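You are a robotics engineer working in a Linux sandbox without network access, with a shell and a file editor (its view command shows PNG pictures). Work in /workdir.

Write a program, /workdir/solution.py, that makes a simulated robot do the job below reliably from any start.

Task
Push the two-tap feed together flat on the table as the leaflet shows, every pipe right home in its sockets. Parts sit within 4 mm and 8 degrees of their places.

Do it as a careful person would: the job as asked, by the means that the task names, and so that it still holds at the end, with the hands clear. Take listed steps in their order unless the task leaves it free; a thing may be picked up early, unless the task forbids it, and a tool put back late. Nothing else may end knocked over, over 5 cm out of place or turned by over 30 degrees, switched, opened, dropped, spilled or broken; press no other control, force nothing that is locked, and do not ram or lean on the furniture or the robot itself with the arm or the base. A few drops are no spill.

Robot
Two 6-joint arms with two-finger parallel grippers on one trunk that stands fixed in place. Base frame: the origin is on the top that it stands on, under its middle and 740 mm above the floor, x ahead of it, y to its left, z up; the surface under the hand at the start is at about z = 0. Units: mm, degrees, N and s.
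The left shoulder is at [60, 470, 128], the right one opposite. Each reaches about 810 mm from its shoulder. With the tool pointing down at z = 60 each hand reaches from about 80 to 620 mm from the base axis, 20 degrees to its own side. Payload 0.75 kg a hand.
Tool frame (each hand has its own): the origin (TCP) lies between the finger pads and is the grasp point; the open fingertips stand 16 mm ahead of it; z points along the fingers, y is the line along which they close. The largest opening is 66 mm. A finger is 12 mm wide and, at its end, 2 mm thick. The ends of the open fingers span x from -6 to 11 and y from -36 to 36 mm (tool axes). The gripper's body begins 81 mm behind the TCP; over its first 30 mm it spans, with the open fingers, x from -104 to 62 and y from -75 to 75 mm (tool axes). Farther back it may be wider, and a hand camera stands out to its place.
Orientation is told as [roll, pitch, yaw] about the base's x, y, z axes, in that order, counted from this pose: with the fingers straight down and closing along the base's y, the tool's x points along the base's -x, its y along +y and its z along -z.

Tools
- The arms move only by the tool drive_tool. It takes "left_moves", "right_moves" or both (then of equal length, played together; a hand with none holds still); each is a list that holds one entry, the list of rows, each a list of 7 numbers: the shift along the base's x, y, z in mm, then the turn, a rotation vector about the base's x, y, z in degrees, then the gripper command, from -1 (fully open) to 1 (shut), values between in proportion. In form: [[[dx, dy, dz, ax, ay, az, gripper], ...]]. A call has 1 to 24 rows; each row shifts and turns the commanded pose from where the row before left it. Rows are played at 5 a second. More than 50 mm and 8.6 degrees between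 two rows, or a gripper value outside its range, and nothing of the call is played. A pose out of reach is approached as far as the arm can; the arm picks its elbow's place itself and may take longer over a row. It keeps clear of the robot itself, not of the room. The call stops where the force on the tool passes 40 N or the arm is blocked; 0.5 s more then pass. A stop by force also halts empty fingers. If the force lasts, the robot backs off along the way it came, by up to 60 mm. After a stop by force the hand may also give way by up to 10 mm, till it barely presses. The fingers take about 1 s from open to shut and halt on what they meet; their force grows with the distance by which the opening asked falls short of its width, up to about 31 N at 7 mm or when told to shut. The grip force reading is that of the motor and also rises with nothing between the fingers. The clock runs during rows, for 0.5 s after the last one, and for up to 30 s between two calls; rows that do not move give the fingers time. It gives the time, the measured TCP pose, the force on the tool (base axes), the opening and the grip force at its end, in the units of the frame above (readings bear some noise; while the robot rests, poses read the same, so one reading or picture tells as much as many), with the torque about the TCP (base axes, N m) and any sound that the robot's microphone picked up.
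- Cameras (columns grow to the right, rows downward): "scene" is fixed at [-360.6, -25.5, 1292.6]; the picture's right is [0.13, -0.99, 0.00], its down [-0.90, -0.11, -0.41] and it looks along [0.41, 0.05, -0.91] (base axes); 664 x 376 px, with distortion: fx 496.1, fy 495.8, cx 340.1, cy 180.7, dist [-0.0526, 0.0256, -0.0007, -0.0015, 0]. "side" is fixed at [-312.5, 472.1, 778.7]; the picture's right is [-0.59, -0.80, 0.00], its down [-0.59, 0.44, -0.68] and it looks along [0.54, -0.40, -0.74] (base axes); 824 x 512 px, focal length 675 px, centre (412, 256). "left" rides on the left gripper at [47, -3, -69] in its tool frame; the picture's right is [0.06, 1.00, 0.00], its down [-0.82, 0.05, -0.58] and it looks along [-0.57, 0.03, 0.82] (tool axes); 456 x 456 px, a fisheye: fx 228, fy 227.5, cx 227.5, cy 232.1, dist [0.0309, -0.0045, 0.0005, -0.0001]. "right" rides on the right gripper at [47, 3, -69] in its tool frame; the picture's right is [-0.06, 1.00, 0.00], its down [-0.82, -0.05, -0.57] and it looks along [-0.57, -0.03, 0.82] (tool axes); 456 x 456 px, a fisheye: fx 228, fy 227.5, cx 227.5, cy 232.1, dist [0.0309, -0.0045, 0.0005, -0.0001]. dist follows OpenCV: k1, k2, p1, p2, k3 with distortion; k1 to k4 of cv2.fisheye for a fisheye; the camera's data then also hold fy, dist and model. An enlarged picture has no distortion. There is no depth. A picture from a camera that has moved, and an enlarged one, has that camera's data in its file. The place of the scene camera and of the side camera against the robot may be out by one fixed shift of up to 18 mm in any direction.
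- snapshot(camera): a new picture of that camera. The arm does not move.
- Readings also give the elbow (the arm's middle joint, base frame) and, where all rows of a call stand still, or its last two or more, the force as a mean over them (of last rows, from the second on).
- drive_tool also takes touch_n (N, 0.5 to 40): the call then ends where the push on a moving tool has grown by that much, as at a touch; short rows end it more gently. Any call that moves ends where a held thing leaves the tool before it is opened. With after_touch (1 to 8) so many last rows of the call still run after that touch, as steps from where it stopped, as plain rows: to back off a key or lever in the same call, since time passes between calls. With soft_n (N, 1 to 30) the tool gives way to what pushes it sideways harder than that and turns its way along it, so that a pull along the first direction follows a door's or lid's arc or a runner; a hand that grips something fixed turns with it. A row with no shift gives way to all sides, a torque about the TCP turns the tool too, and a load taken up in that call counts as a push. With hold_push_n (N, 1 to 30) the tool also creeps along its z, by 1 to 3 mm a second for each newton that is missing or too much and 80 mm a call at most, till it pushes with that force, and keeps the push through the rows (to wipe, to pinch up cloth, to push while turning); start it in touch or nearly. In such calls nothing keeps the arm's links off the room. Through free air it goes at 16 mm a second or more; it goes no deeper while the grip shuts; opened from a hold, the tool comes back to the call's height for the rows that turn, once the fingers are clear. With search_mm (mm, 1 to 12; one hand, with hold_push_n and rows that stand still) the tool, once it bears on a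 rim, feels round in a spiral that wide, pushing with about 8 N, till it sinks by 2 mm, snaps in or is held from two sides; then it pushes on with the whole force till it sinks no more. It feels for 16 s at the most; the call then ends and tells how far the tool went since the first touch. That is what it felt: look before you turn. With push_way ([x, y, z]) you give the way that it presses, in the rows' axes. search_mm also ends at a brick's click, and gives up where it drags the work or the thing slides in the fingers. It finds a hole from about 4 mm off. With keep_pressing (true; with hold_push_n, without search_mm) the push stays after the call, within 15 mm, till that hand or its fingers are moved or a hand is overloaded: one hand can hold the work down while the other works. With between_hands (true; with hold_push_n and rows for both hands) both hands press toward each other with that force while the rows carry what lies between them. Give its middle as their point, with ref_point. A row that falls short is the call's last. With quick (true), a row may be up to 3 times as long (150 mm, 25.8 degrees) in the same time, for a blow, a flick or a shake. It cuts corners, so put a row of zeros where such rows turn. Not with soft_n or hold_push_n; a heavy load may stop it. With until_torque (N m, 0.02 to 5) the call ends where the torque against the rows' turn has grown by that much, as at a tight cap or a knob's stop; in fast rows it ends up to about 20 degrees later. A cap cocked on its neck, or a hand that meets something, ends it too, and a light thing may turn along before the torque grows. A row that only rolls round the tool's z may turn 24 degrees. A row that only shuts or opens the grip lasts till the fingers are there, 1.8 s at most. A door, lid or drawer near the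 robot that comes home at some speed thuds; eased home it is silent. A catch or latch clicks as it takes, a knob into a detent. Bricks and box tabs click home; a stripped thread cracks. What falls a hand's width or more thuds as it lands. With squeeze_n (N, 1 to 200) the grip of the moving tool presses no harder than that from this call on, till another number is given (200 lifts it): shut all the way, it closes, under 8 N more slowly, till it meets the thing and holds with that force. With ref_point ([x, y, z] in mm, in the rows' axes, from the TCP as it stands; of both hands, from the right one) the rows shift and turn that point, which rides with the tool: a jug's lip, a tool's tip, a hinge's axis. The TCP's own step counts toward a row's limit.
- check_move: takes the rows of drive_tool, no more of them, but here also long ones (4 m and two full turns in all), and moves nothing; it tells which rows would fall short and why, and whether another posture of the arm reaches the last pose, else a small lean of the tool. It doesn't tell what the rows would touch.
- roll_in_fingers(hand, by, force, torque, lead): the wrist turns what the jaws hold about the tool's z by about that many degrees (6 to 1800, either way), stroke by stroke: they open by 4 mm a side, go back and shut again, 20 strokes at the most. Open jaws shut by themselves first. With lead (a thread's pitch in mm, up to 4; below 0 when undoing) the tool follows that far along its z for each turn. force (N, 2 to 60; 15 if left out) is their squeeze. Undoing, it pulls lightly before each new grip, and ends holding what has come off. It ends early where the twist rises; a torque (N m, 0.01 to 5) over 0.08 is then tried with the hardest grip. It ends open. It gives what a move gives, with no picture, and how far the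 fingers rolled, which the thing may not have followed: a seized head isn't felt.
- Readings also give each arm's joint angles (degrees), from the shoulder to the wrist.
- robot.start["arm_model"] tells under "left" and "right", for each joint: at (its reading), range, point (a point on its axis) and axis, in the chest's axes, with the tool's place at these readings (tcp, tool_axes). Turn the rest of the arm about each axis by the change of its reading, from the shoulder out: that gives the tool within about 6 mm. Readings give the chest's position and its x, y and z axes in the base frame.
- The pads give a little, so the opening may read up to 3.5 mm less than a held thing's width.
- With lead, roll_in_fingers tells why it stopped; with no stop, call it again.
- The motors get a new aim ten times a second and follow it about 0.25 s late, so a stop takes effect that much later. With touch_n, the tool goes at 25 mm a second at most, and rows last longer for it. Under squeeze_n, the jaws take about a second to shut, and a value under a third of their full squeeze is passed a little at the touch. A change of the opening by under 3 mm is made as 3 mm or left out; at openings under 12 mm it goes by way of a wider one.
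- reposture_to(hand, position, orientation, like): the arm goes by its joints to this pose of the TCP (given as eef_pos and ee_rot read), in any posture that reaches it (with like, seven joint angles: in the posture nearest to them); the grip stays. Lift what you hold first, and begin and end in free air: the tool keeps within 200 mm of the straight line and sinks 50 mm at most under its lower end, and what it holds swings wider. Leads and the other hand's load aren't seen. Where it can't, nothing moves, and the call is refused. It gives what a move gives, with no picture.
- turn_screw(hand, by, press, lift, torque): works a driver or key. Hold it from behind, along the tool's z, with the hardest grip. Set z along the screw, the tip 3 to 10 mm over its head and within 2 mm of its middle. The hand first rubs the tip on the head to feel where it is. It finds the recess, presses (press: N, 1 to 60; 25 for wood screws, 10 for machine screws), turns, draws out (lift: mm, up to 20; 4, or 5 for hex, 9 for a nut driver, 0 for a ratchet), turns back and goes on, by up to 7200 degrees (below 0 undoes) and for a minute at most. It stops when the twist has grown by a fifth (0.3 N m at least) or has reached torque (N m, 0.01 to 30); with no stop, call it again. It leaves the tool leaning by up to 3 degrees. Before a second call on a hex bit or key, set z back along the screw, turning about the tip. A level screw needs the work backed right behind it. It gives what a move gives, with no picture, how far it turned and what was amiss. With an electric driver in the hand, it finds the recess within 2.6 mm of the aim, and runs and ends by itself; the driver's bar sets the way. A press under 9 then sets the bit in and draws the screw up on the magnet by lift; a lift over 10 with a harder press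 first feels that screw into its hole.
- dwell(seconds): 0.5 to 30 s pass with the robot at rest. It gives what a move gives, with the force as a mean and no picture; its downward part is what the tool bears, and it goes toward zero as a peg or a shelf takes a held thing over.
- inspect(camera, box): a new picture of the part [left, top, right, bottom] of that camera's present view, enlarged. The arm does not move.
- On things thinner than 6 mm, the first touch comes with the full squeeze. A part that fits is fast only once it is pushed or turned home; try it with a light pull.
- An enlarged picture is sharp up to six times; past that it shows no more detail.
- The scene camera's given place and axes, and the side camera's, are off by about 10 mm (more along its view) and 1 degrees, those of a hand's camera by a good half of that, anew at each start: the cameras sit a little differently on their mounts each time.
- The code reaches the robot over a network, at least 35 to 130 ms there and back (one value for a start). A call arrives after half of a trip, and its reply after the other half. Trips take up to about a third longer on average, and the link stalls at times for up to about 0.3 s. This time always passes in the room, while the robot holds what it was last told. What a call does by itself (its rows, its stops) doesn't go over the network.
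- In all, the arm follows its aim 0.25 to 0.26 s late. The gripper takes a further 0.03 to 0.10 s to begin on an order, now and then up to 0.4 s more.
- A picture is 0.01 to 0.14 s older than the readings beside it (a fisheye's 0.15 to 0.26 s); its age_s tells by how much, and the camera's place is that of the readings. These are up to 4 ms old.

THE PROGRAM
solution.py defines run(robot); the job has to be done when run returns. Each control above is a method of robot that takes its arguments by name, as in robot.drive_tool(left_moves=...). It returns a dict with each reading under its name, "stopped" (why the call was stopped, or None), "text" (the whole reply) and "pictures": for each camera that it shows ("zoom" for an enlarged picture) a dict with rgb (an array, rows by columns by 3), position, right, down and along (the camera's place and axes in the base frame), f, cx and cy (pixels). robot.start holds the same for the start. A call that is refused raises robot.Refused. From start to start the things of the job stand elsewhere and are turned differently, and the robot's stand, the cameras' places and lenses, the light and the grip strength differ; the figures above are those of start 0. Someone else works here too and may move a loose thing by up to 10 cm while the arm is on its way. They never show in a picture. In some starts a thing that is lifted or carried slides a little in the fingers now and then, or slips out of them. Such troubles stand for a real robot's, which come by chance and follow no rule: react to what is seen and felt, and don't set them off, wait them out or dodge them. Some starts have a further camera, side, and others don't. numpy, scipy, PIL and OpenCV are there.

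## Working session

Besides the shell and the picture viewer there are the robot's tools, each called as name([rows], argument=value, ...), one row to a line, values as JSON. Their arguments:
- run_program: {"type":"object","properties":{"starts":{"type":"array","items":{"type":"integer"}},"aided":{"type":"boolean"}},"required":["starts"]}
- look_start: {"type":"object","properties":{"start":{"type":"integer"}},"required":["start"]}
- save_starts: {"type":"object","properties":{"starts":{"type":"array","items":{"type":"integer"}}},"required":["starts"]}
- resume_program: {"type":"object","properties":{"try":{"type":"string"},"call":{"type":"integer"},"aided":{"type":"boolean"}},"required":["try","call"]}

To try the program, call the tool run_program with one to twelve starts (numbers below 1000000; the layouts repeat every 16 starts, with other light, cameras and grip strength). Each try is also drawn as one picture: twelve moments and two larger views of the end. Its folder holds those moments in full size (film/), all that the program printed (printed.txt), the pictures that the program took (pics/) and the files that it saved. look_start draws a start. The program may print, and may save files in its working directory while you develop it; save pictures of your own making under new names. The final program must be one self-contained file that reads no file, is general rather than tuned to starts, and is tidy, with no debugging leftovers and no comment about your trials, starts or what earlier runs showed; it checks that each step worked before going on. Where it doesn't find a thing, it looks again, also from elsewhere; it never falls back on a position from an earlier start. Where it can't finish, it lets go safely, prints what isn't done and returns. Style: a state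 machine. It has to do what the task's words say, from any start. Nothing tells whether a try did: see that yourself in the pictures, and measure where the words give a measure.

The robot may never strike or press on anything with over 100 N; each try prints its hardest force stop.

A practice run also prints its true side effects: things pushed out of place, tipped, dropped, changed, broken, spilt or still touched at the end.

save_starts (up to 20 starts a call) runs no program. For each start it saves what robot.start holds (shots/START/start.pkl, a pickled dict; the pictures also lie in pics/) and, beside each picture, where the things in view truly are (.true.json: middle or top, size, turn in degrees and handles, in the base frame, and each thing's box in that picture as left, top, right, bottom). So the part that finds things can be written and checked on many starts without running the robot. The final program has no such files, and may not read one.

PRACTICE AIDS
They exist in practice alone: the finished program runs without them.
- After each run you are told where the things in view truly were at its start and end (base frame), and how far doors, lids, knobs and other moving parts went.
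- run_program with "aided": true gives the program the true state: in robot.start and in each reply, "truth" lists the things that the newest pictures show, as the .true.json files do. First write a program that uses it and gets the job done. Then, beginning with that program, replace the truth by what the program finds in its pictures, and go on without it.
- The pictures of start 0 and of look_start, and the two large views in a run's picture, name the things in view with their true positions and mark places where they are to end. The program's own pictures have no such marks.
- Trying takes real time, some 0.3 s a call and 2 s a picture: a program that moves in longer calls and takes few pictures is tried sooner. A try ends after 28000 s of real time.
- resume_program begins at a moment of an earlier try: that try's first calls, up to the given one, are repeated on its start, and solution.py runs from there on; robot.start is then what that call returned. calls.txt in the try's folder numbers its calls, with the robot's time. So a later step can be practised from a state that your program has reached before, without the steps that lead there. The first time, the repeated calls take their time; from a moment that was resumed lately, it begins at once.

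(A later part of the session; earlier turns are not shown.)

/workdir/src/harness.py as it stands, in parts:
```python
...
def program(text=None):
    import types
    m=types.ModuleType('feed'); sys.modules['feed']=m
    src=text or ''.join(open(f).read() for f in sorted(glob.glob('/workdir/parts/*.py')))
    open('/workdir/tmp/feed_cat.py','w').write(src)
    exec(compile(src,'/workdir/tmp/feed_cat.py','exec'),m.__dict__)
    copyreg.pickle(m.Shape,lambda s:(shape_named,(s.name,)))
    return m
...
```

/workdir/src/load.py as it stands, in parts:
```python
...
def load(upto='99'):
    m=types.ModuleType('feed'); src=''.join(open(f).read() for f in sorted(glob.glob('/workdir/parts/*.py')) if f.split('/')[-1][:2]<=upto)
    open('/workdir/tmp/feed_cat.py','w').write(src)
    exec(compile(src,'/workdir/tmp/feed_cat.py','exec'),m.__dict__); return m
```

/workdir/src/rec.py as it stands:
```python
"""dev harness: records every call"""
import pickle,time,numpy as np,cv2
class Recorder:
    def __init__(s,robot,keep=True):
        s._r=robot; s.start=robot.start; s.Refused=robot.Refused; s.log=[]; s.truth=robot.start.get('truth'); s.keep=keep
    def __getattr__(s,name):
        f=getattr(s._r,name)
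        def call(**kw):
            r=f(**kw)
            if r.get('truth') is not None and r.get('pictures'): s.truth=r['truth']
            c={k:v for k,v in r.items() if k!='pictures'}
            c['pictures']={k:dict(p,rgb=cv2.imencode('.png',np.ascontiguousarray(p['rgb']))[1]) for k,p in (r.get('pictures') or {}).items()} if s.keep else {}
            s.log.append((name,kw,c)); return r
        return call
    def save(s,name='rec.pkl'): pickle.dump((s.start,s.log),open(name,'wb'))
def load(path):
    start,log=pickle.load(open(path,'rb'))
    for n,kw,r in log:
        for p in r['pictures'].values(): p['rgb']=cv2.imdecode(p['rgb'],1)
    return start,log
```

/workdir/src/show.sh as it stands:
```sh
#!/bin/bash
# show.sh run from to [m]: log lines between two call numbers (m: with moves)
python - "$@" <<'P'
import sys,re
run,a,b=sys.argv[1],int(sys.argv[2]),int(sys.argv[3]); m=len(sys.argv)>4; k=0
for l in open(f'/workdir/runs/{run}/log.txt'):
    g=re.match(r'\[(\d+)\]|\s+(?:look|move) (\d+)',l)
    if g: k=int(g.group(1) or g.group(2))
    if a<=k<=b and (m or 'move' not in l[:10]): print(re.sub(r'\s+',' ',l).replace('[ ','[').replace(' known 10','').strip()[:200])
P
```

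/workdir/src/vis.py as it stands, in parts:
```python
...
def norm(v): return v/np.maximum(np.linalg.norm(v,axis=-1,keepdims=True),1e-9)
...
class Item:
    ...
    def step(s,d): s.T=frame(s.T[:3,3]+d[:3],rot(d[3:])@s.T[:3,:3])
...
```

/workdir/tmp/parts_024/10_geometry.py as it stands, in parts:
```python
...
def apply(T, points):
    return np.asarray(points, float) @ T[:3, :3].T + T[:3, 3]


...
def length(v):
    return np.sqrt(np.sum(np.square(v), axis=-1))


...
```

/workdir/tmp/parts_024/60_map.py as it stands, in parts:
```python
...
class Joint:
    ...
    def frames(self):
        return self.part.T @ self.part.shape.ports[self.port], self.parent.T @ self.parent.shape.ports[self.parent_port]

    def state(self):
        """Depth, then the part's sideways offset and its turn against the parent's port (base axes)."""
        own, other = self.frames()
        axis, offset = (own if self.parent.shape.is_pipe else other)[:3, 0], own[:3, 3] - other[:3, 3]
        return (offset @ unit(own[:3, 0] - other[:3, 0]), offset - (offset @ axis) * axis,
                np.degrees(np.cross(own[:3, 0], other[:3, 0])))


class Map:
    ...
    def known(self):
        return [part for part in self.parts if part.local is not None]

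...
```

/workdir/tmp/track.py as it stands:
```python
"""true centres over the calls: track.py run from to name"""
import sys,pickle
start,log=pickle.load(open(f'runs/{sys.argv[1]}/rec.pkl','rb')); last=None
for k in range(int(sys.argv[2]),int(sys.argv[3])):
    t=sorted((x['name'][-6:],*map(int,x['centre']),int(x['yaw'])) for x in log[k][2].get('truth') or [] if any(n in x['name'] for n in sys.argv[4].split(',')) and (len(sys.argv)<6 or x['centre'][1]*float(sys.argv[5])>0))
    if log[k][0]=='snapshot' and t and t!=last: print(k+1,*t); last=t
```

View /workdir/runs/024_start11/film.png

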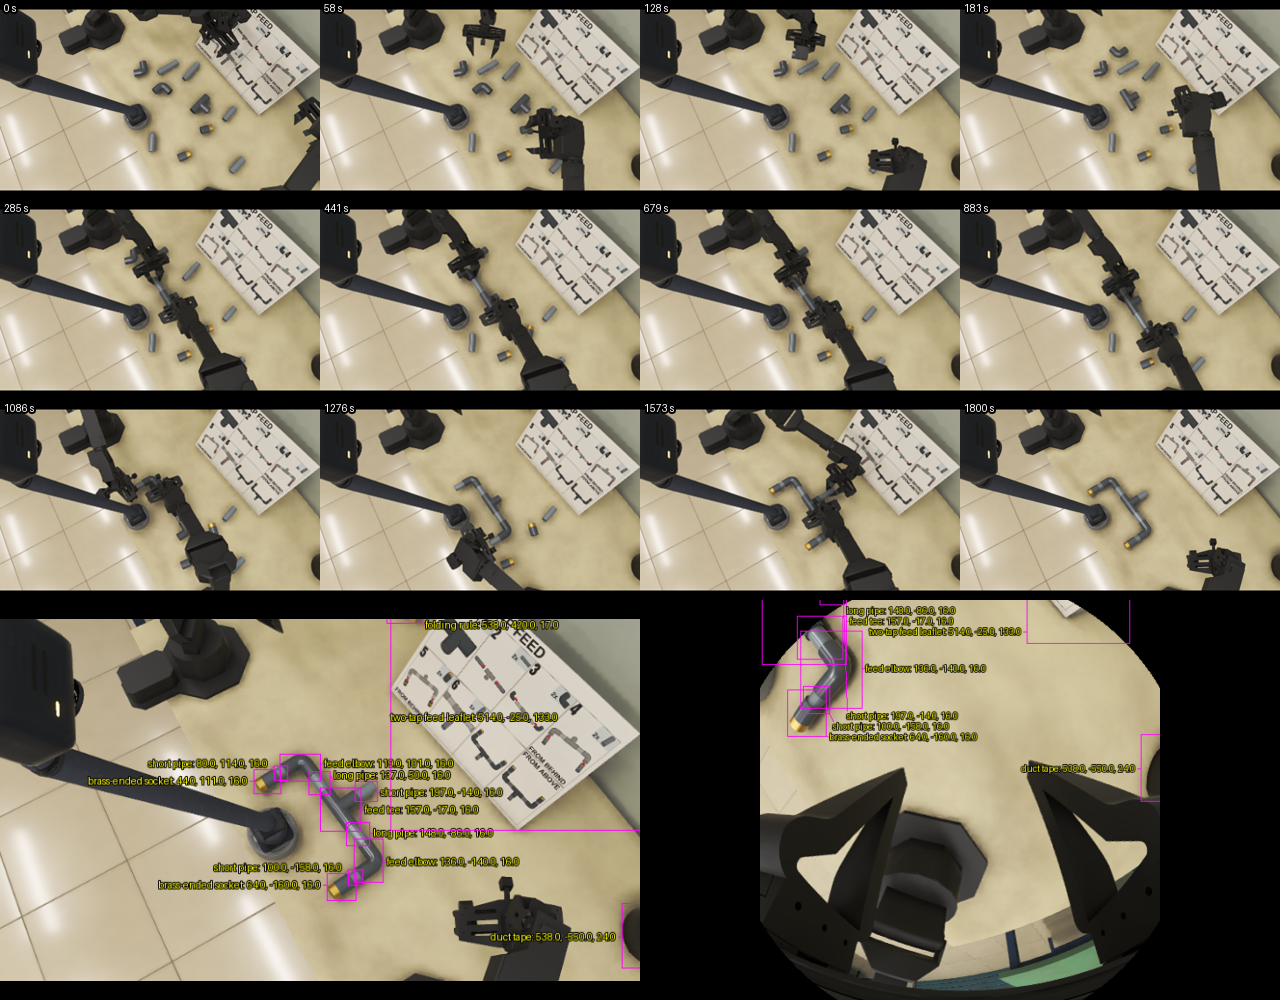

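```bash
cd /workdir && cat > tmp/relerr.py <<'P'
"""relative error (part - parent) of the estimate at each ENTER, against the number of pecks that followed"""
import sys,pickle,gzip,re; sys.path[:0]=['src','tmp']
import harness,numpy as np,dv
F=harness.program(); np.set_printoptions(precision=1,suppress=True,linewidth=200)
MID={'tee':(0,15.5,0),'elbow':(15.5,15.5,0)}
def err(p,truth):
    c=F.apply(p.T,MID.get(p.shape.name,(0,0,0))); t=min((t for t in truth if dv.NAMES.get(t['name'])==p.shape.name),key=lambda t:F.length(np.array(t['centre'])-c))
    return c-t['centre'],t
rows=[]
for run in sys.argv[1:]:
    start,log=pickle.load(open(f'runs/{run}/rec.pkl','rb')); P=pickle.load(gzip.open(f'runs/{run}/points.pkl'))
    for i,(k,name,blob) in enumerate(P):
        if name!='enter': continue
        job=pickle.loads(blob); truth=log[k-1][2]['truth']+log[k-2][2]['truth']
        n=sum(l[0]=='snapshot' for l in log[k:P[i+1][0]])//2; won=P[i+1][1] in('slide_on','push')
        a,ta=err(job.part,truth); b,tb=err(job.joint.parent,truth); ax=job.joint.frames()[0][:3,0]; side=np.cross([0,0,1],ax)
        e=a-b; d,o,t=job.joint.state()
        rows.append((job.step.name,run,k,min(n,5),won,e@ax,e@side,e[2],a[2],b[2],ta['centre'][2],tb['centre'][2],np.degrees(ax[2]),ta['tilt'],tb['tilt']))
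last=None
for name in dict.fromkeys(r[0] for r in rows):
    R=[r for r in rows if r[0]==name]; easy=np.array([r[5:] for r in R if r[3]==1 and r[4]])
    print(name,'first-try n',len(easy),'mean',easy.mean(0)[:8],'sd',easy.std(0)[:3])
    for r in R:
        if r[3]>2: print('    ',*r[1:5],'rel',np.array(r[5:8]),'ez',np.array(r[8:10]),'z',*r[10:12],'pitch %.1f'%r[12],'tilt',*r[13:])
P
OMP_NUM_THREADS=1 python tmp/relerr.py 024_start{9,2,3,4,6,7,10,11} 022_start{1,5,8,9}
```

```text
left long pipe first-try n 7 mean [-0.6 -0.2 -0.   0.4  0.4 17.9 16.6 -0.4] sd [0.5 0.5 0.8]
right long pipe first-try n 11 mean [-0.6  0.1 -0.5 -0.4  0.1 18.4 16.4 -0.8] sd [0.6 0.8 0.9]
     022_start5 208 5 True rel [-0.3  0.6  0.6] ez [-0.  -0.6] z 18.0 17.0 pitch -0.2 tilt 92 0
left elbow first-try n 10 mean [-0.5 -0.3  0.1  0.4  0.3 21.5 20.3 -0.8] sd [0.4 0.5 1. ]
     024_start10 251 5 False rel [-0.8 -0.6  0. ] ez [0.8 0.8] z 22.0 19.0 pitch -0.5 tilt 2 91
     024_start10 326 5 False rel [-1.2  0.7  0.4] ez [0.8 0.4] z 21.0 20.0 pitch -0.4 tilt 2 91
     024_start11 249 5 False rel [-1.1  0.4 -2. ] ez [-0.4  1.6] z 21.0 18.0 pitch -1.4 tilt 2 89
     024_start11 291 5 False rel [-1.1 -1.1 -2.2] ez [-1.8  0.5] z 22.0 20.0 pitch -0.0 tilt 2 88
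     024_start11 338 5 False rel [ 0.2 -1.3 -3.9] ez [-2.5  1.3] z 23.0 21.0 pitch 1.5 tilt 0 86
right elbow first-try n 10 mean [-0.6  0.2  0.2  0.4  0.2 21.1 20.6 -0.4] sd [0.6 0.6 1.3]
     024_start11 511 5 True rel [-1.4 -0.4 -1.4] ez [-0.6  0.7] z 24.0 20.0 pitch -0.6 tilt 2 89
left short pipe first-try n 6 mean [-0.3  0.1  0.5  0.7  0.2 16.  16.2  0.3] sd [0.3 0.6 0.7]
     024_start2 408 5 True rel [-0.2  0.3  0.8] ez [ 0.8 -0. ] z 15.0 16.0 pitch 0.5 tilt 91 0
     024_start4 378 5 False rel [0.4 0.  0.3] ez [0.8 0.5] z 16.0 16.0 pitch -0.2 tilt 89 0
     024_start11 605 5 False rel [-0.5  0.8  0.8] ez [ 0.6 -0.1] z 16.0 17.0 pitch -0.3 tilt 91 0
     024_start11 639 3 True rel [ 0.2 -0.  -0.1] ez [-0.4 -0.3] z 20.0 19.0 pitch -0.6 tilt 91 0
     022_start1 419 5 True rel [0.8 0.7 0.4] ez [0.7 0.3] z 16.0 16.0 pitch -0.2 tilt 88 0
     022_start1 497 5 False rel [ 0.1 -0.3  0.6] ez [0.7 0.1] z 15.0 16.0 pitch -0.1 tilt 88 0
     022_start9 369 5 False rel [-0.6 -0.3  0.2] ez [0.7 0.5] z 17.0 16.0 pitch 0.1 tilt 91 0
right short pipe first-try n 5 mean [-0.5  0.   0.6  0.9  0.3 15.8 16.2  0.2] sd [0.4 0.5 0.6]
     024_start9 453 5 False rel [ 0.7 -0.   0.4] ez [0.6 0.2] z 15.0 16.0 pitch 0.8 tilt 90 0
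     024_start9 486 5 False rel [ 0.1 -0.5  0.4] ez [0.6 0.2] z 14.0 16.0 pitch 0.4 tilt 90 0
     024_start2 482 3 True rel [-0.4  0.6  0.5] ez [0.6 0.1] z 16.0 16.0 pitch 0.4 tilt 90 0
     024_start4 478 4 True rel [-0.6  0.2  2.1] ez [ 1.8 -0.3] z 14.0 17.0 pitch 0.2 tilt 89 0
     024_start11 694 5 False rel [-0.7 -0.8  0.2] ez [0.7 0.5] z 15.0 16.0 pitch -0.7 tilt 87 0
     024_start11 726 5 False rel [-0.6  0.3  0.4] ez [0.8 0.4] z 17.0 16.0 pitch -0.4 tilt 90 0
     022_start1 590 4 True rel [-1.2 -0.6  1.1] ez [ 0.7 -0.4] z 17.0 18.0 pitch -0.3 tilt 91 0
     022_start5 448 4 True rel [-0.4 -0.3  0.4] ez [ 0.3 -0.1] z 16.0 17.0 pitch -0.0 tilt 90 0
left socket first-try n 11 mean [-0.6 -0.   0.7  0.3 -0.4 21.5 20.7 -1.3] sd [0.7 0.8 0.4]
right socket first-try n 11 mean [-0.3  0.3  0.5  0.5  0.  22.  20.6 -1.8] sd [0.6 0.5 0.6]
branch pipe first-try n 8 mean [-0.2  0.1  0.6  0.8  0.2 14.4 16.1  0.2] sd [0.4 0.5 0.3]
     024_start3 561 4 True rel [-0.7  0.6  0.4] ez [0.6 0.2] z 14.0 16.0 pitch 0.1 tilt 90 0
     024_start4 652 4 True rel [-0.3  1.   0.7] ez [0.9 0.2] z 17.0 17.0 pitch -0.1 tilt 89 0
     024_start7 608 5 False rel [-0.4 -0.5  1. ] ez [1.6 0.6] z 13.0 16.0 pitch -0.2 tilt 91 0
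     024_start10 807 5 False rel [-0.5  1.1  0.4] ez [ 0.2 -0.2] z 14.0 16.0 pitch 0.6 tilt 90 0
     024_start10 844 5 False rel [-0.2  0.3  0.5] ez [ 0.1 -0.4] z 14.0 17.0 pitch 0.2 tilt 90 0
     024_start10 879 5 False rel [-0.1  0.4  0.8] ez [ 0.6 -0.2] z 14.0 17.0 pitch 0.3 tilt 90 0
     024_start10 940 5 False rel [-0.5  0.8  0.6] ez [ 0.6 -0. ] z 15.0 16.0 pitch 0.5 tilt 90 0
     024_start11 942 5 False rel [-0.5  0.6  0.3] ez [0.5 0.2] z 15.0 16.0 pitch -0.3 tilt 90 0
     022_start1 782 5 False rel [ 0.2 -0.1  0. ] ez [0.1 0.1] z 16.0 16.0 pitch -0.0 tilt 89 0
     022_start5 614 5 False rel [-0.3  0.7  0.8] ez [1.8 1.1] z 15.0 16.0 pitch -0.2 tilt 89 0
```

```bash
cd /workdir && src/show.sh 024_start10 795 880 m | sed 's/l+r//; s/ n=1//' | cut -c1-130; python tmp/track.py 024_start10 800 880 'tee','t pipe' | cut -c1-200 | sed "s/('t pipe', 1[0-9][0-9], -\?1[0-9][0-9], [0-9]*, -\?[0-9]*)//g"
```

```text
move 795 l miss [-1.9 0.3 0.2 0.2 -0.1 0.1] F [-0.4 -0.1 -0.6]
move 796 l miss [0.5 -0.2 -0.2 -0. -0.2 -0.1] F [-0.6 0.7 -0.5]
look 799 r+l seen 58/0.94 depth -41.3 off [0.3 -1.1 54.5] turn [-0. -2.7 -0.9] z 15.6 par 190/0.78
move 800 r miss [1.1 3.2 -2. 0.2 0.2 -0. ] F [-0.4 -0.1 -0.6]
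move 801 r miss [-0.6 0.4 -0.8 -0.2 0.2 0. ] F [-3.4 -4.5 -0.5]
[801] LINE_UP branch pipe short pipe right (1288s)
look 803 r+l seen 61/0.64 depth -12.0 off [-0. 0.6 -1.4] turn [-0. 0.4 -0.2] z 15.7 par 152/0.73
move 804 r miss [1.2 -0.7 -2.8 -0.4 -0.2 -0. ] F [4.4 4.9 -1.9]
move 805 r miss [-0.4 -0.1 -1.7 -0.1 0.2 -0.2] F [3.4 4.8 -1. ]
look 807 r+l seen 65/0.71 depth -4.0 off [-0. -0.2 -1. ] turn [-0. 0.4 -0.2] z 15.7 par 153/0.80
[807] ENTER branch pipe short pipe right (1299s)
move 808 r miss [-0.6 -0.5 0.5 -0.1 -0.1 0.2] F [-1.8 -1.8 -1.5]
look 811 r+l seen 51/0.69 depth 1.8 off [0. 0.2 0.5] turn [-0. -0. -0.5] z 15.8 par 156/0.79
move 812 r miss [1.3 1.3 7. 0.7 -0.4 0.2] F [0.9 1.6 0.1]
move 813 r miss [-0. -0.5 -0.6 -0. 0.2 -0.4] F [-3.1 -4. 0.3]
look 816 r+l seen 49/0.62 depth 0.1 off [-0. 0.6 -2.1] turn [0. 0.1 0.1] z 16.0 par 151/0.78
move 817 r miss [0.4 1.2 2.5 0.3 -0.2 0. ] F [-0.3 0. 0.9]
move 818 r miss [-0.5 -0.6 -0.3 -0.2 0.2 0.2] F [-5.5 -7.4 0. ]
look 821 r+l seen 58/0.73 depth -0.1 off [-0. 1. -2.8] turn [-0. -0.2 -0.6] z 15.9 par 152/0.81
move 822 r miss [-0.2 -0.6 -1. -0. 0.2 -0.1] F [-4.3 -6.3 0.2]
look 825 r+l seen 45/0.58 depth 0.5 off [-0. 0.3 -2. ] turn [-0. -0. -0.4] z 15.8 par 154/0.80
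move 826 r miss [-1.3 2.3 1.2 0.3 -0.1 0.1] F [-3.2 -5.2 1. ]
move 827 r miss [-0.6 0.3 1. 0.1 -0. 0.4] F [-5. -7. 0.2]
look 830 r+l seen 58/0.73 depth -0.0 off [-0. 1. -3.] turn [-0. -0.2 -0.8] z 16.1 par 156/0.83
move 831 r miss [0.5 -1.8 -2.4 -0.4 0.1 -0.3] F [-3.7 -4.7 -0.5]
move 832 r miss [0.8 -0.7 -1.2 -0. 0. -0.1] F [-4.5 -5.8 -0.3]
look 834 r+l seen 62/0.66 depth -9.7 off [-0. -0.4 -1.2] turn [-0. 0.2 -0.2] z 16.2 par 157/0.78
[834] LINE_UP branch pipe short pipe right (1384s)
look 836 r+l seen 60/0.65 depth -9.7 off [-0. -0.3 -0.8] turn [-0. 0.4 -0.2] z 16.2 par 157/0.79
move 837 r miss [2.8 -0.3 -2.9 -0.1 0.1 -0.4] F [6.2 8.7 3.6]
move 838 r miss [-2. -0.4 -2.8 -0.4 0. 0.3] F [3.8 4.1 -0.8]
look 840 r+l seen 65/0.72 depth -2.4 off [-0. -0.4 -2.7] turn [0. 0.1 0.2] z 16.2 par 152/0.80
move 841 r miss [-1.7 -0.3 -0.6 -0.3 0.3 0.2] F [-0.8 -3. -1.7]
move 842 r miss [0.6 -0.8 -1.9 -0.2 -0.2 -0.2] F [0. -1. -1.9]
look 844 r+l seen 67/0.74 depth -5.7 off [-0. 0.6 -2.2] turn [-0. -0.1 -0.3] z 16.4 par 141/0.73
[844] ENTER branch pipe short pipe right (1408s)
move 845 r miss [-0.4 1.5 1.2 0.2 -0.1 0.1] F [4.5 6.4 -1.6]
move 846 r miss [-0.3 -0.5 -1.3 -0.1 0.1 -0.1] F [-1.1 -1.1 -1.6]
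look 849 r+l seen 53/0.76 depth 3.0 off [0. 0.1 1.9] turn [-0. 0.1 -0.3] z 16.2 par 152/0.80
move 850 r miss [1.2 1.4 8.4 0.5 -0.5 0.1] F [-4.1 -5.8 -1.1]
move 851 r miss [0.7 0.3 -0.8 0.4 0.2 -0.1] F [4.2 5.1 1.7]
look 854 r+l seen 57/0.72 depth -0.2 off [-0. 0.4 -2.9] turn [-0. 0.1 -0.4] z 16.3 par 161/0.85
move 855 r miss [-1.7 -0. -0.7 -0.1 0. 0.3] F [-2.7 -2.9 -0.8]
move 856 r miss [0.1 -0.8 -0.4 -0.4 0.1 -0.1] F [-2.6 -3.1 -0.4]
look 859 r+l seen 50/0.61 depth -0.1 off [-0. 2.3 -3.4] turn [-0. -0.1 -0.6] z 16.3 par 148/0.79
move 860 r miss [0.4 1.3 -0.2 0.2 -0.4 -0. ] F [0.9 1.1 -0.5]
move 861 r miss [0.2 -0.4 0.7 0.2 0.1 0.1] F [-0.7 0.5 -0.5]
look 864 r+l seen 54/0.74 depth 1.5 off [0. 0.1 1.2] turn [-0. 0. -0.2] z 16.3 par 150/0.78
move 865 r miss [-0.3 0.8 0.9 -0.2 0.1 0.1] F [-1.6 -3.1 -0.9]
move 866 r miss [-0.4 0.7 0.3 0.3 -0. -0.2] F [4.3 5.3 3.9]
look 869 r+l seen 51/0.66 depth -0.1 off [-0. -0.5 -3.3] turn [-0. -0. -0.3] z 16.5 par 160/0.86
move 870 r miss [1.3 -1.6 1.6 -0.2 -0.1 0.1] F [-3.8 -6.1 0.2]
move 871 r miss [-2.1 -0.9 -2.9 -0.3 0.2 -0.2] F [-2.9 -4.9 -0.6]
look 873 r+l seen 54/0.60 depth -5.5 off [-0. -0.9 -3.3] turn [-0. 0.3 -0.3] z 16.8 par 161/0.84
[873] LINE_UP branch pipe short pipe right (1529s)
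look 875 r+l seen 53/0.60 depth -5.3 off [-0. -0.8 -3.1] turn [-0. 0.4 -0.3] z 16.8 par 166/0.87
move 876 r miss [0.5 -0.5 -2.6 -0.3 0.1 0. ] F [-2.1 -3.2 -0.9]
move 877 r miss [0.9 0.3 -2.3 0.1 -0. 0.1] F [5.5 7.6 -0.6]
look 879 r+l seen 68/0.76 depth -5.6 off [-0. 0.6 -1.9] turn [-0. 0.2 -0. ] z 16.7 par 155/0.81
[879] ENTER branch pipe short pipe right (1541s)
move 880 r miss [-0.3 0.9 0.8 0.1 0.1 -0. ] F [3.1 3.1 -2.1]
802 ('ed tee', 210, -13, 16, -89)   ('t pipe', 287, -12, 14, 91)
806 ('ed tee', 210, -13, 16, -89)   ('t pipe', 280, -12, 14, 92)
810 ('ed tee', 209, -13, 16, -89)   ('t pipe', 273, -12, 16, 90)
815 ('ed tee', 207, -14, 16, -89)   ('t pipe', 273, -12, 13, 95)
820 ('ed tee', 209, -13, 16, -89)   ('t pipe', 275, -12, 13, 90)
824 ('ed tee', 207, -14, 16, -89)   ('t pipe', 273, -12, 14, 97)
829 ('ed tee', 209, -13, 16, -89)   ('t pipe', 275, -12, 13, 90)
833 ('ed tee', 209, -13, 16, -89)   ('t pipe', 285, -12, 15, 90)
839 ('ed tee', 209, -13, 16, -89)   ('t pipe', 278, -12, 13, 91)
843 ('ed tee', 209, -13, 17, -89)   ('t pipe', 281, -12, 14, 89)
848 ('ed tee', 209, -13, 17, -89)   ('t pipe', 272, -12, 17, 86)
853 ('ed tee', 208, -14, 17, -89)   ('t pipe', 275, -12, 13, 90)
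858 ('ed tee', 207, -14, 17, -90)   ('t pipe', 273, -11, 13, 90)
863 ('ed tee', 208, -14, 17, -89)   ('t pipe', 273, -13, 17, 92)
868 ('ed tee', 208, -14, 17, -90)   ('t pipe', 274, -14, 13, 90)
872 ('ed tee', 209, -13, 17, -89)   ('t pipe', 281, -13, 13, 91)
878 ('ed tee', 209, -13, 17, -89)   ('t pipe', 281, -12, 14, 90)
```

```bash
cd /workdir && src/show.sh 024_start10 235 400 | sed 's/l+r//; s/ n=1//' | cut -c1-130
```

```text
look 239  seen 31/0.94 depth -41.3 off [-1.6 -3.3 55.9] turn [3.4 0.1 -1.3] z 15.8 par 91/0.98
look 243  seen 31/0.94 depth -42.0 off [-4.5 -3.1 50.9] turn [2.7 0.1 -1.1] z 20.8 par 89/0.96
[245] LINE_UP left elbow elbow left (348s)
look 247  seen 28/0.85 depth -11.4 off [1.6 0. 0.6] turn [0.3 0. 0.2] z 20.4 par 82/0.88
look 251  seen 21/0.62 depth -2.7 off [0.9 0. 2. ] turn [-0.3 -0. -0. ] z 20.5 par 76/0.81
[251] ENTER left elbow elbow left (355s)
look 255  seen 19/0.66 depth 1.6 off [1. 0.1 -1.5] turn [1.8 0.1 -0.6] z 17.8 par 54/0.71
look 259  seen 16/0.62 depth 1.6 off [-2.2 -0. -2. ] turn [0.8 0. 0.5] z 17.6 par 56/0.73
look 263  seen 16/0.52 depth 2.1 off [0.5 0. -1.3] turn [0.6 0. -0.1] z 16.8 par 53/0.67
look 268  seen 19/0.59 depth 0.6 off [-1.7 -0.1 1.4] turn [1.4 0. 0.9] z 15.6 par 66/0.84
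look 273  seen 0/0.00 depth 9.0 off [0.7 -0. -2.2] turn [-0.1 0. 0.1] z 15.5 par 36/0.50
look 275  seen 1/0.04 depth 8.6 off [0.2 -0. -2.4] turn [-0.1 0. 0.6] z 15.7 par 56/0.78
Setback: the joint of the left elbow is not clearly seen
[275] RECOVER left elbow elbow left (416s)
[280] LAY_DOWN left elbow elbow left (426s)
look 284 l seen 18/0.64 err [2.5 1.4 2.1]
look 289 l seen 54/0.73 err [2.5 1.8 -0. ]
[289] DECIDE left elbow elbow left (441s) tee [163.2 -3.8] -90.1 llp 1.2(-1.2,0.2,-0.3) rlp 4.2(4.2,0.1,0.1)
[289] FETCH left elbow elbow left (441s)
look 291 l seen 56/0.71 err [2.4 1.9 0. ]
look 298 l seen 31/0.91 depth -41.6 off [-2. -3. 55.4] turn [3.2 -0. -0.2] z 15.8 par 75/0.97
[298] HOLD left elbow elbow left (451s)
look 300 r seen 0/0.00 depth -42.9 off [-2.9 -2.9 54.7] turn [3.1 -0. -0.1] z 15.9 par 31/0.89
look 306  seen 31/0.91 depth -41.6 off [-2.7 -3. 54.9] turn [3. 0. -0.8] z 16.1 par 91/0.96
look 310  seen 31/0.91 depth -42.1 off [-2.2 -2.8 51.3] turn [2.6 0. -1.2] z 19.7 par 92/0.97
look 314  seen 31/0.91 depth -44.6 off [-8.1 -2.7 50.2] turn [2.4 0. -0.8] z 20.7 par 91/0.96
[316] LINE_UP left elbow elbow left (474s)
look 318  seen 24/0.71 depth -7.7 off [3.8 0. 2.3] turn [-0.6 -0. -0.1] z 20.8 par 88/0.92
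look 322  seen 24/0.71 depth -2.1 off [2.3 -0. 1.8] turn [-0. -0. 0.1] z 20.8 par 86/0.95
look 326  seen 25/0.74 depth -1.8 off [1.6 0. 0.6] turn [-0.2 -0. -0. ] z 21.0 par 76/0.89
[326] ENTER left elbow elbow left (486s)
look 331  seen 25/0.74 depth 1.3 off [0.7 0. 0.2] turn [1.1 0. -0. ] z 19.5 par 67/0.86
look 336  seen 21/0.66 depth 1.2 off [0.6 0. -1.4] turn [1.1 0. -0.3] z 19.0 par 53/0.67
look 340  seen 16/0.47 depth 2.4 off [1.3 0. -0.9] turn [0.9 0. -0.8] z 17.2 par 52/0.66
look 345  seen 21/0.62 depth 0.2 off [-1.7 -0.1 3.1] turn [1.3 0. 0.9] z 16.2 par 63/0.79
look 350  seen 2/0.06 depth 6.7 off [-0.6 0. -0.4] turn [0.5 -0. -0.7] z 14.4 par 70/0.92
look 352  seen 3/0.09 depth 6.2 off [-0.6 0. -0.3] turn [0.7 -0. -0.7] z 14.1 par 70/0.91
Setback: the joint of the left elbow is not clearly seen
[352] RECOVER left elbow elbow left (542s)
[357] LAY_DOWN left elbow elbow left (554s)
look 361 l seen 14/0.42 err [0.9 0.9 -2.1]
look 366 l seen 65/0.86 err [1.8 1. -0. ]
[366] DECIDE left elbow elbow left (566s) tee [171.3 -7.4] -90.1 llp 0.0(-0.0,-0.0,0.0) rlp 4.4(4.4,-0.0,-0.1)
[366] FETCH left elbow elbow left (566s)
look 368 l seen 66/0.85 err [1.8 1.1 -0. ]
look 376 l seen 30/0.94 depth -41.7 off [-1.5 -3.1 57.5] turn [3.3 -0. -0.1] z 15.7 par 74/0.99
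[376] HOLD left elbow elbow left (578s)
look 378 r seen 0/0.00 depth -42.6 off [-2.4 -3.1 57.9] turn [3.2 -0. -0.1] z 15.9 par 24/0.65
look 383  seen 30/0.94 depth -41.5 off [-0.8 -3.2 57.9] turn [3.1 -0. -0.8] z 16.3 par 93/0.98
look 387  seen 30/0.94 depth -42.4 off [0.7 -3.2 55.2] turn [3. 0. -1.4] z 19.1 par 92/0.96
look 391  seen 30/0.94 depth -43.6 off [2.5 -3.2 54.3] turn [2.8 0.1 -1.9] z 20.1 par 92/0.96
[393] LINE_UP left elbow elbow left (602s)
look 395  seen 26/0.81 depth -10.7 off [3.2 0.1 0.8] turn [0.2 0. 0.3] z 19.7 par 84/0.89
look 399  seen 20/0.62 depth -2.0 off [1.2 0. 1.2] turn [-0. -0. -0.] z 19.6 par 82/0.85
[399] ENTER left elbow elbow left (609s)
```

```bash
cd /workdir && src/show.sh 024_start11 235 380 | sed 's/l+r//; s/ n=1//' | cut -c1-130;  python tmp/track.py 024_start11 240 370 'tee','g pipe',elbow | cut -c1-220 | python -c "
import sys,re
for l in sys.stdin:
    k=l.split()[0]; T=re.findall(r\"\('(.{6})', (-?\d+), (-?\d+), (-?\d+), (-?\d+)\)\",l)
    print(k,*['%s %s %s %s'%(t[0][-3:],t[1],t[2],t[3])+' |' for t in T if 110<int(t[1])<180 and -20<int(t[2])<170])" | head -24
```

```text
look 238  seen 25/0.81 depth -42.3 off [-2.1 -1.4 50.7] turn [0.9 0. 0.1] z 19.8 par 82/0.91
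look 242  seen 24/0.77 depth -43.1 off [-1.3 -1.3 50.7] turn [0.7 0. -0.1] z 20.0 par 84/0.93
[244] LINE_UP left elbow elbow left (358s)
look 246  seen 22/0.71 depth -10.9 off [-0.4 -0. 0.7] turn [-0.8 -0. -0.1] z 20.4 par 81/0.90
look 249  seen 20/0.65 depth -3.9 off [0.2 0. -0.8] turn [0.5 0. -0.1] z 20.5 par 69/0.77
[249] ENTER left elbow elbow left (364s)
look 253  seen 14/0.45 depth 0.8 off [-3.2 -0. -0.9] turn [1.1 0. -0.2] z 19.1 par 58/0.79
look 258  seen 17/0.65 depth 0.9 off [-1.6 0. -1. ] turn [1.6 0. -0.1] z 18.2 par 63/0.86
look 263  seen 11/0.52 depth 0.9 off [-2.4 0. -3.3] turn [1.2 0. 0.6] z 17.3 par 65/0.88
look 268  seen 14/0.50 depth 0.1 off [-3. -0. 0.3] turn [1.4 0. 0.3] z 16.8 par 64/0.86
look 273  seen 10/0.48 depth 1.3 off [0.4 0.1 -3.5] turn [1.3 0. -0.8] z 16.3 par 69/0.92
look 277  seen 16/0.52 depth -8.6 off [-2.8 -0. 0. ] turn [0.4 0. -0.4] z 16.0 par 80/0.86
look 281  seen 15/0.48 depth -9.3 off [-2.5 -0. -2.9] turn [0.3 0. -0.2] z 19.1 par 78/0.83
look 285  seen 20/0.65 depth -11.2 off [-3.1 -0. -3.7] turn [0.5 0. -0.3] z 19.9 par 83/0.87
[285] LINE_UP left elbow elbow left (434s)
look 287  seen 18/0.58 depth -11.1 off [-2.5 0. -4.1] turn [0.7 0. -0.5] z 20.2 par 84/0.88
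look 291  seen 15/0.48 depth -4.0 off [-1.3 -0. -0.1] turn [0.1 0. 0.6] z 20.4 par 76/0.82
[291] ENTER left elbow elbow left (441s)
look 295  seen 7/0.32 depth 0.9 off [-2.2 -0. -2.3] turn [1.6 0. 0.8] z 18.1 par 65/0.86
look 300  seen 14/0.45 depth 0.7 off [-1.3 -0. -0.4] turn [1.5 0. 0.2] z 17.4 par 66/0.86
look 305  seen 7/0.32 depth 0.9 off [-1. 0. -3.1] turn [1.3 0. -0.3] z 16.9 par 67/0.86
look 310  seen 15/0.48 depth 1.2 off [-1.8 -0. -0.2] turn [1.3 0. 0.5] z 16.2 par 69/0.88
look 315  seen 8/0.33 depth 1.3 off [-0.7 -0. -2.1] turn [0.6 0. 0.1] z 15.8 par 70/0.89
look 319  seen 14/0.45 depth -9.2 off [-1. -0. -1.2] turn [0.2 0. 0. ] z 15.6 par 83/0.86
look 323  seen 16/0.52 depth -10.7 off [-0.7 -0.1 -2.9] turn [0. 0. 0.2] z 17.6 par 90/0.91
look 327  seen 16/0.52 depth -11.5 off [0.8 -0.1 -3.8] turn [-0.1 0. 0.1] z 18.8 par 84/0.85
[329] LINE_UP left elbow elbow left (511s)
look 331  seen 16/0.52 depth -11.5 off [-0.4 -0.2 -5.6] turn [-0.4 0. 0.2] z 20.8 par 85/0.87
look 335  seen 15/0.50 depth -2.8 off [-2.6 -0. -0.1] turn [0.1 -0. -0.3] z 20.9 par 89/0.89
look 338  seen 11/0.37 depth -4.3 off [-0.1 0. 0.3] turn [-0.1 0. 0.2] z 21.1 par 82/0.82
[338] ENTER left elbow elbow left (521s)
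look 342  seen 7/0.32 depth 2.1 off [-1.8 -0. -2.2] turn [1.2 0. 0.3] z 19.4 par 70/0.86
look 347  seen 14/0.47 depth 1.6 off [-1. -0. 0.] turn [1.1 0. 0.1] z 18.5 par 67/0.83
look 352  seen 14/0.61 depth 1.7 off [-2.1 -0.1 -1.5] turn [1.3 0. 0.4] z 17.2 par 70/0.85
look 357  seen 17/0.55 depth 1.5 off [0.8 0. 1.1] turn [1.2 -0. -0.3] z 16.4 par 71/0.85
look 362  seen 6/0.23 depth 2.8 off [1. -0. -1.3] turn [0.8 -0. -0.5] z 15.5 par 76/0.89
Setback: the left elbow does not go on
[362] RECOVER left elbow elbow left (574s)
[366] LAY_DOWN left elbow elbow left (582s)
look 369 l seen 17/0.53 err [-0.4 -0.6 -2.4]
look 374 l seen 58/0.76 err [-0.3 -0.6 -0. ]
[374] DECIDE left elbow elbow left (594s) tee [149.6 -19.8] -89.3 llp -0.0(0.0,-0.4,0.3) rlp 4.3(4.3,-0.3,-0.3)
[374] FETCH left elbow elbow left (594s)
look 375 l seen 61/0.80 err [-0.4 -0.7 -0. ]
241 tee 160 -6 19 | ipe 143 62 18 |
245 bow 127 153 22 | tee 160 -7 18 | ipe 144 62 18 |
248 bow 127 146 21 | tee 160 -7 18 | ipe 144 62 18 |
252 bow 126 141 20 | tee 162 -8 17 | ipe 145 60 17 |
257 bow 127 141 19 | tee 161 -9 17 | ipe 145 60 16 |
262 bow 127 140 16 | tee 161 -9 17 | ipe 145 59 15 |
267 bow 127 141 20 | tee 161 -9 18 | ipe 145 60 15 |
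272 bow 130 140 16 | tee 162 -9 17 | ipe 146 59 15 |
276 bow 127 149 19 | tee 161 -9 18 | ipe 145 59 15 |
280 bow 127 149 19 | tee 160 -9 20 | ipe 145 59 18 |
284 bow 127 149 19 | tee 161 -11 21 | ipe 145 57 19 |
290 bow 129 141 22 | tee 161 -11 21 | ipe 146 57 20 |
294 bow 130 136 19 | tee 163 -13 20 | ipe 148 55 17 |
299 bow 131 136 20 | tee 163 -13 20 | ipe 147 55 16 |
304 bow 131 136 17 | tee 163 -13 20 | ipe 147 55 16 |
309 bow 131 136 19 | tee 164 -13 20 | ipe 148 55 16 |
314 bow 132 136 16 | tee 163 -13 20 | ipe 148 55 16 |
318 bow 132 145 16 | tee 163 -13 20 | ipe 148 55 16 |
322 bow 132 145 16 | tee 164 -16 22 | ipe 148 53 18 |
323 bow 132 145 16 | tee 163 -16 22 | ipe 148 53 18 |
326 bow 132 145 16 | tee 162 -16 23 | ipe 146 52 20 |
330 bow 132 145 16 | tee 163 -17 24 | ipe 147 52 21 |
334 bow 130 137 22 | tee 163 -17 24 | ipe 147 52 21 |
337 bow 132 138 23 | tee 163 -17 24 | ipe 147 52 21 |
```

```bash
cd /workdir && cat > tmp/moved.py <<'P'
"""true jumps of things far from both hands"""
import sys,pickle,numpy as np
for run in sys.argv[1:]:
    start,log=pickle.load(open(f'runs/{run}/rec.pkl','rb')); known=[]; hands=[]; n=0
    for k,(name,kw,r) in enumerate(log):
        if 'left_eef_pos' in r: hands=hands[-2:]+[r['left_eef_pos'],r['right_eef_pos']]; lo=[h for h in hands if h[2]<60]
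        for x in r:
            if x not in('text',) and any(w in x for w in('sound','heard','slid','slip')): print(run,k+1,x,r[x])
        for t in r.get('truth') or []:
            c=np.array(t['centre']); same=[u for u in known if u[0]==t['name'] and np.linalg.norm(u[1]-c)<6]
            if same: same[0][1]=c; continue
            known.append([t['name'],c])
            if k>60 and c[2]<20 and min([np.linalg.norm(c-h) for h in hands])>90: print(run,k+1,name,t['name'],c,'hands',np.round(hands[-2:]).tolist())
P
python tmp/moved.py 024_start{9,2,3,4,6,7,10,11} 022_start{1,5,8,9} | head -40; cat src/replay.py
```

```text
024_start4 454 drive_tool folding rule [-288. -470.   17.] hands [[225.0, 346.0, 178.0], [33.0, -176.0, 70.0]]
024_start10 312 drive_tool long pipe [168.  63.  19.] hands [[160.0, 169.0, 73.0], [173.0, -44.0, 26.0]]
022_start1 162 drive_tool folding rule [-288. -470.   17.] hands [[228.0, 333.0, 179.0], [-26.0, -334.0, 90.0]]
022_start1 449 drive_tool feed tee [208.  -8.  16.] hands [[116.0, 139.0, 19.0], [209.0, 82.0, 14.0]]
022_start1 450 drive_tool long pipe [192. -76.  16.] hands [[129.0, 138.0, 19.0], [219.0, 79.0, 15.0]]
022_start1 454 drive_tool feed tee [226. -13.  16.] hands [[144.0, 137.0, 19.0], [231.0, 77.0, 15.0]]
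022_start1 454 drive_tool feed elbow [ 175. -127.   16.] hands [[144.0, 137.0, 19.0], [231.0, 77.0, 15.0]]
022_start1 454 drive_tool long pipe [200. -78.  16.] hands [[144.0, 137.0, 19.0], [231.0, 77.0, 15.0]]
022_start5 105 drive_tool folding rule [-238. -520.   17.] hands [[231.0, 346.0, 177.0], [135.0, -285.0, 105.0]]
022_start8 95 drive_tool folding rule [-288. -470.   17.] hands [[228.0, 346.0, 179.0], [30.0, -216.0, 83.0]]
"""feeds a recorded try's readings and pictures to the present Map, from a checkpoint on"""
import sys,pickle,gzip,time,os; sys.path.insert(0,'/workdir/src')
import harness,rec,dv; import numpy as np,cv2
def replay(run,first,last,verbose=1,hook=None,F=None,save=()):
    F=F or harness.program(); path=f'/workdir/runs/{run}'
    start,log=pickle.load(open(path+'/rec.pkl','rb')); points=pickle.load(gzip.open(path+'/points.pkl'))
    k0,_,blob=[p for p in points if p[0]<=first][-1]; job=pickle.loads(blob); M=job.map; arms=M.arms
    if not hasattr(M,'stir'): M.stir=0.
    for p in M.known: p.last_place=p.T[:3,3]
    slides=[]; fs=F.Map.find_slides
    def fs2(self,pics):
        before={p:p.T for p in self.known}; r=fs(self,pics)
        slides.extend('%s slid %.0f'%(p.shape.name,F.length((p.T-T)[:3,3])) for p,T in before.items() if F.length((p.T-T)[:3,3])>1); return r
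    F.Map.find_slides=fs2
    pics=[]; stats=[]
    for k in range(k0,min(last,len(log))):
        name,kw,r=log[k]
        if name=='snapshot':
            a=arms[kw['camera']=='right']; s=dict(r['pictures'][a.name]); s['rgb']=cv2.imdecode(s['rgb'],1); a.read_picture(s); pics.append((F.Picture(s,a),r.get('truth') or []))
            if k+1<len(log) and log[k+1][0]=='snapshot' and len(pics)<2 and log[k+1][1]!=kw and not any(p[0]==k+1 for p in points): continue
            t=time.time(); M.observe([p for p,_ in pics],F.SEARCH); t=time.time()-t; truth=sum([x for _,x in pics],[])
            seen=[p for p in M.known if p.seen>12]; e=np.array([dv.part_error(p,truth) for p in seen]).reshape(-1,3); ok=np.isfinite(e[:,0])&(F.length(e)<40)
            e=e[ok]; seen=[p for p,o in zip(seen,ok) if o]; e=e-np.median(e,0) if len(e) else e
            agree=sum(p.seen for p in seen)/max(1,sum(p.seen/p.agreement for p in seen)); worst=F.length(e).max() if len(e) else 0
            stats.append((k+1,agree,worst,t))
            if verbose>1 or verbose and (slides or worst>2.5 or agree<.55): print(k+1,'agree %.2f worst %.1f'%(agree,worst),seen and seen[F.length(e).argmax()].shape.name,*slides,'lost %d'%len(M.lost) if M.lost else '')
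            if hook: hook(k+1,M,[p for p,_ in pics],truth)
            if k+1 in save:
                for p,_ in pics: cv2.imwrite(f'/workdir/tmp/r{k+1}_{p.arm.name}.png',dv.overlay(M,p,2,gamma=.8)); cv2.imwrite(f'/workdir/tmp/l{k+1}_{p.arm.name}.png',dv.overlay(M,p,2,True,gamma=.8))
            pics=[]; slides.clear()
        elif name=='drive_tool':
            for a in arms:
                a.read(r); rows=kw.get(a.name+'_moves')
                if not rows: continue
                g=rows[0][-1][6]
                if g==1 and a.grip<1 and 21<a.opening<34:
                    M.attach(min((p for p in M.known if p.shape.is_pipe==(a.opening<27.5) and not p.arm),key=lambda p:F.length(p.balls[:,:3]-a.tool[:3,3]).min()),a)
                elif a.held and (g<1 or a.opening<18):
                    p=a.held; T=p.T; a.held=None; M.lay(p,T,3.0)
                elif a.held and len(rows[0])>12 and not a.held.fitted: M.blur(a.held,[3,0,2,0,3,0])
                a.grip=g
        for kk,_,blob in points:
            if kk==k+1:
                O=pickle.loads(blob).map
                for p,o in zip(M.parts,O.parts):
                    p.fitted=o.fitted
                    if p.shape.is_pipe and p.local is not None and o.local is not None and p.T[:3,0]@o.T[:3,0]<0: p.local=p.local@F.flat(0,0,0,180)
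                M.joints=[F.Joint(M.parts[O.parts.index(j.part)],j.port,M.parts[O.parts.index(j.parent)],j.parent_port) for j in O.joints]
                if M.leaflet is None: M.leaflet=O.leaflet
    F.Map.find_slides=fs
    s=np.array(stats); print(run,len(s),'looks; agree',np.percentile(s[:,1],[0,10,50]).round(2).tolist(),'worst',np.percentile(s[:,2],[50,90,100]).round(1).tolist(),'time %.1f'%s[:,3].mean())
    return M
if __name__=='__main__': replay(sys.argv[1],int(sys.argv[2]),int(sys.argv[3]),int(sys.argv[4]) if len(sys.argv)>4 else 1,save=list(map(int,sys.argv[5:])))
```

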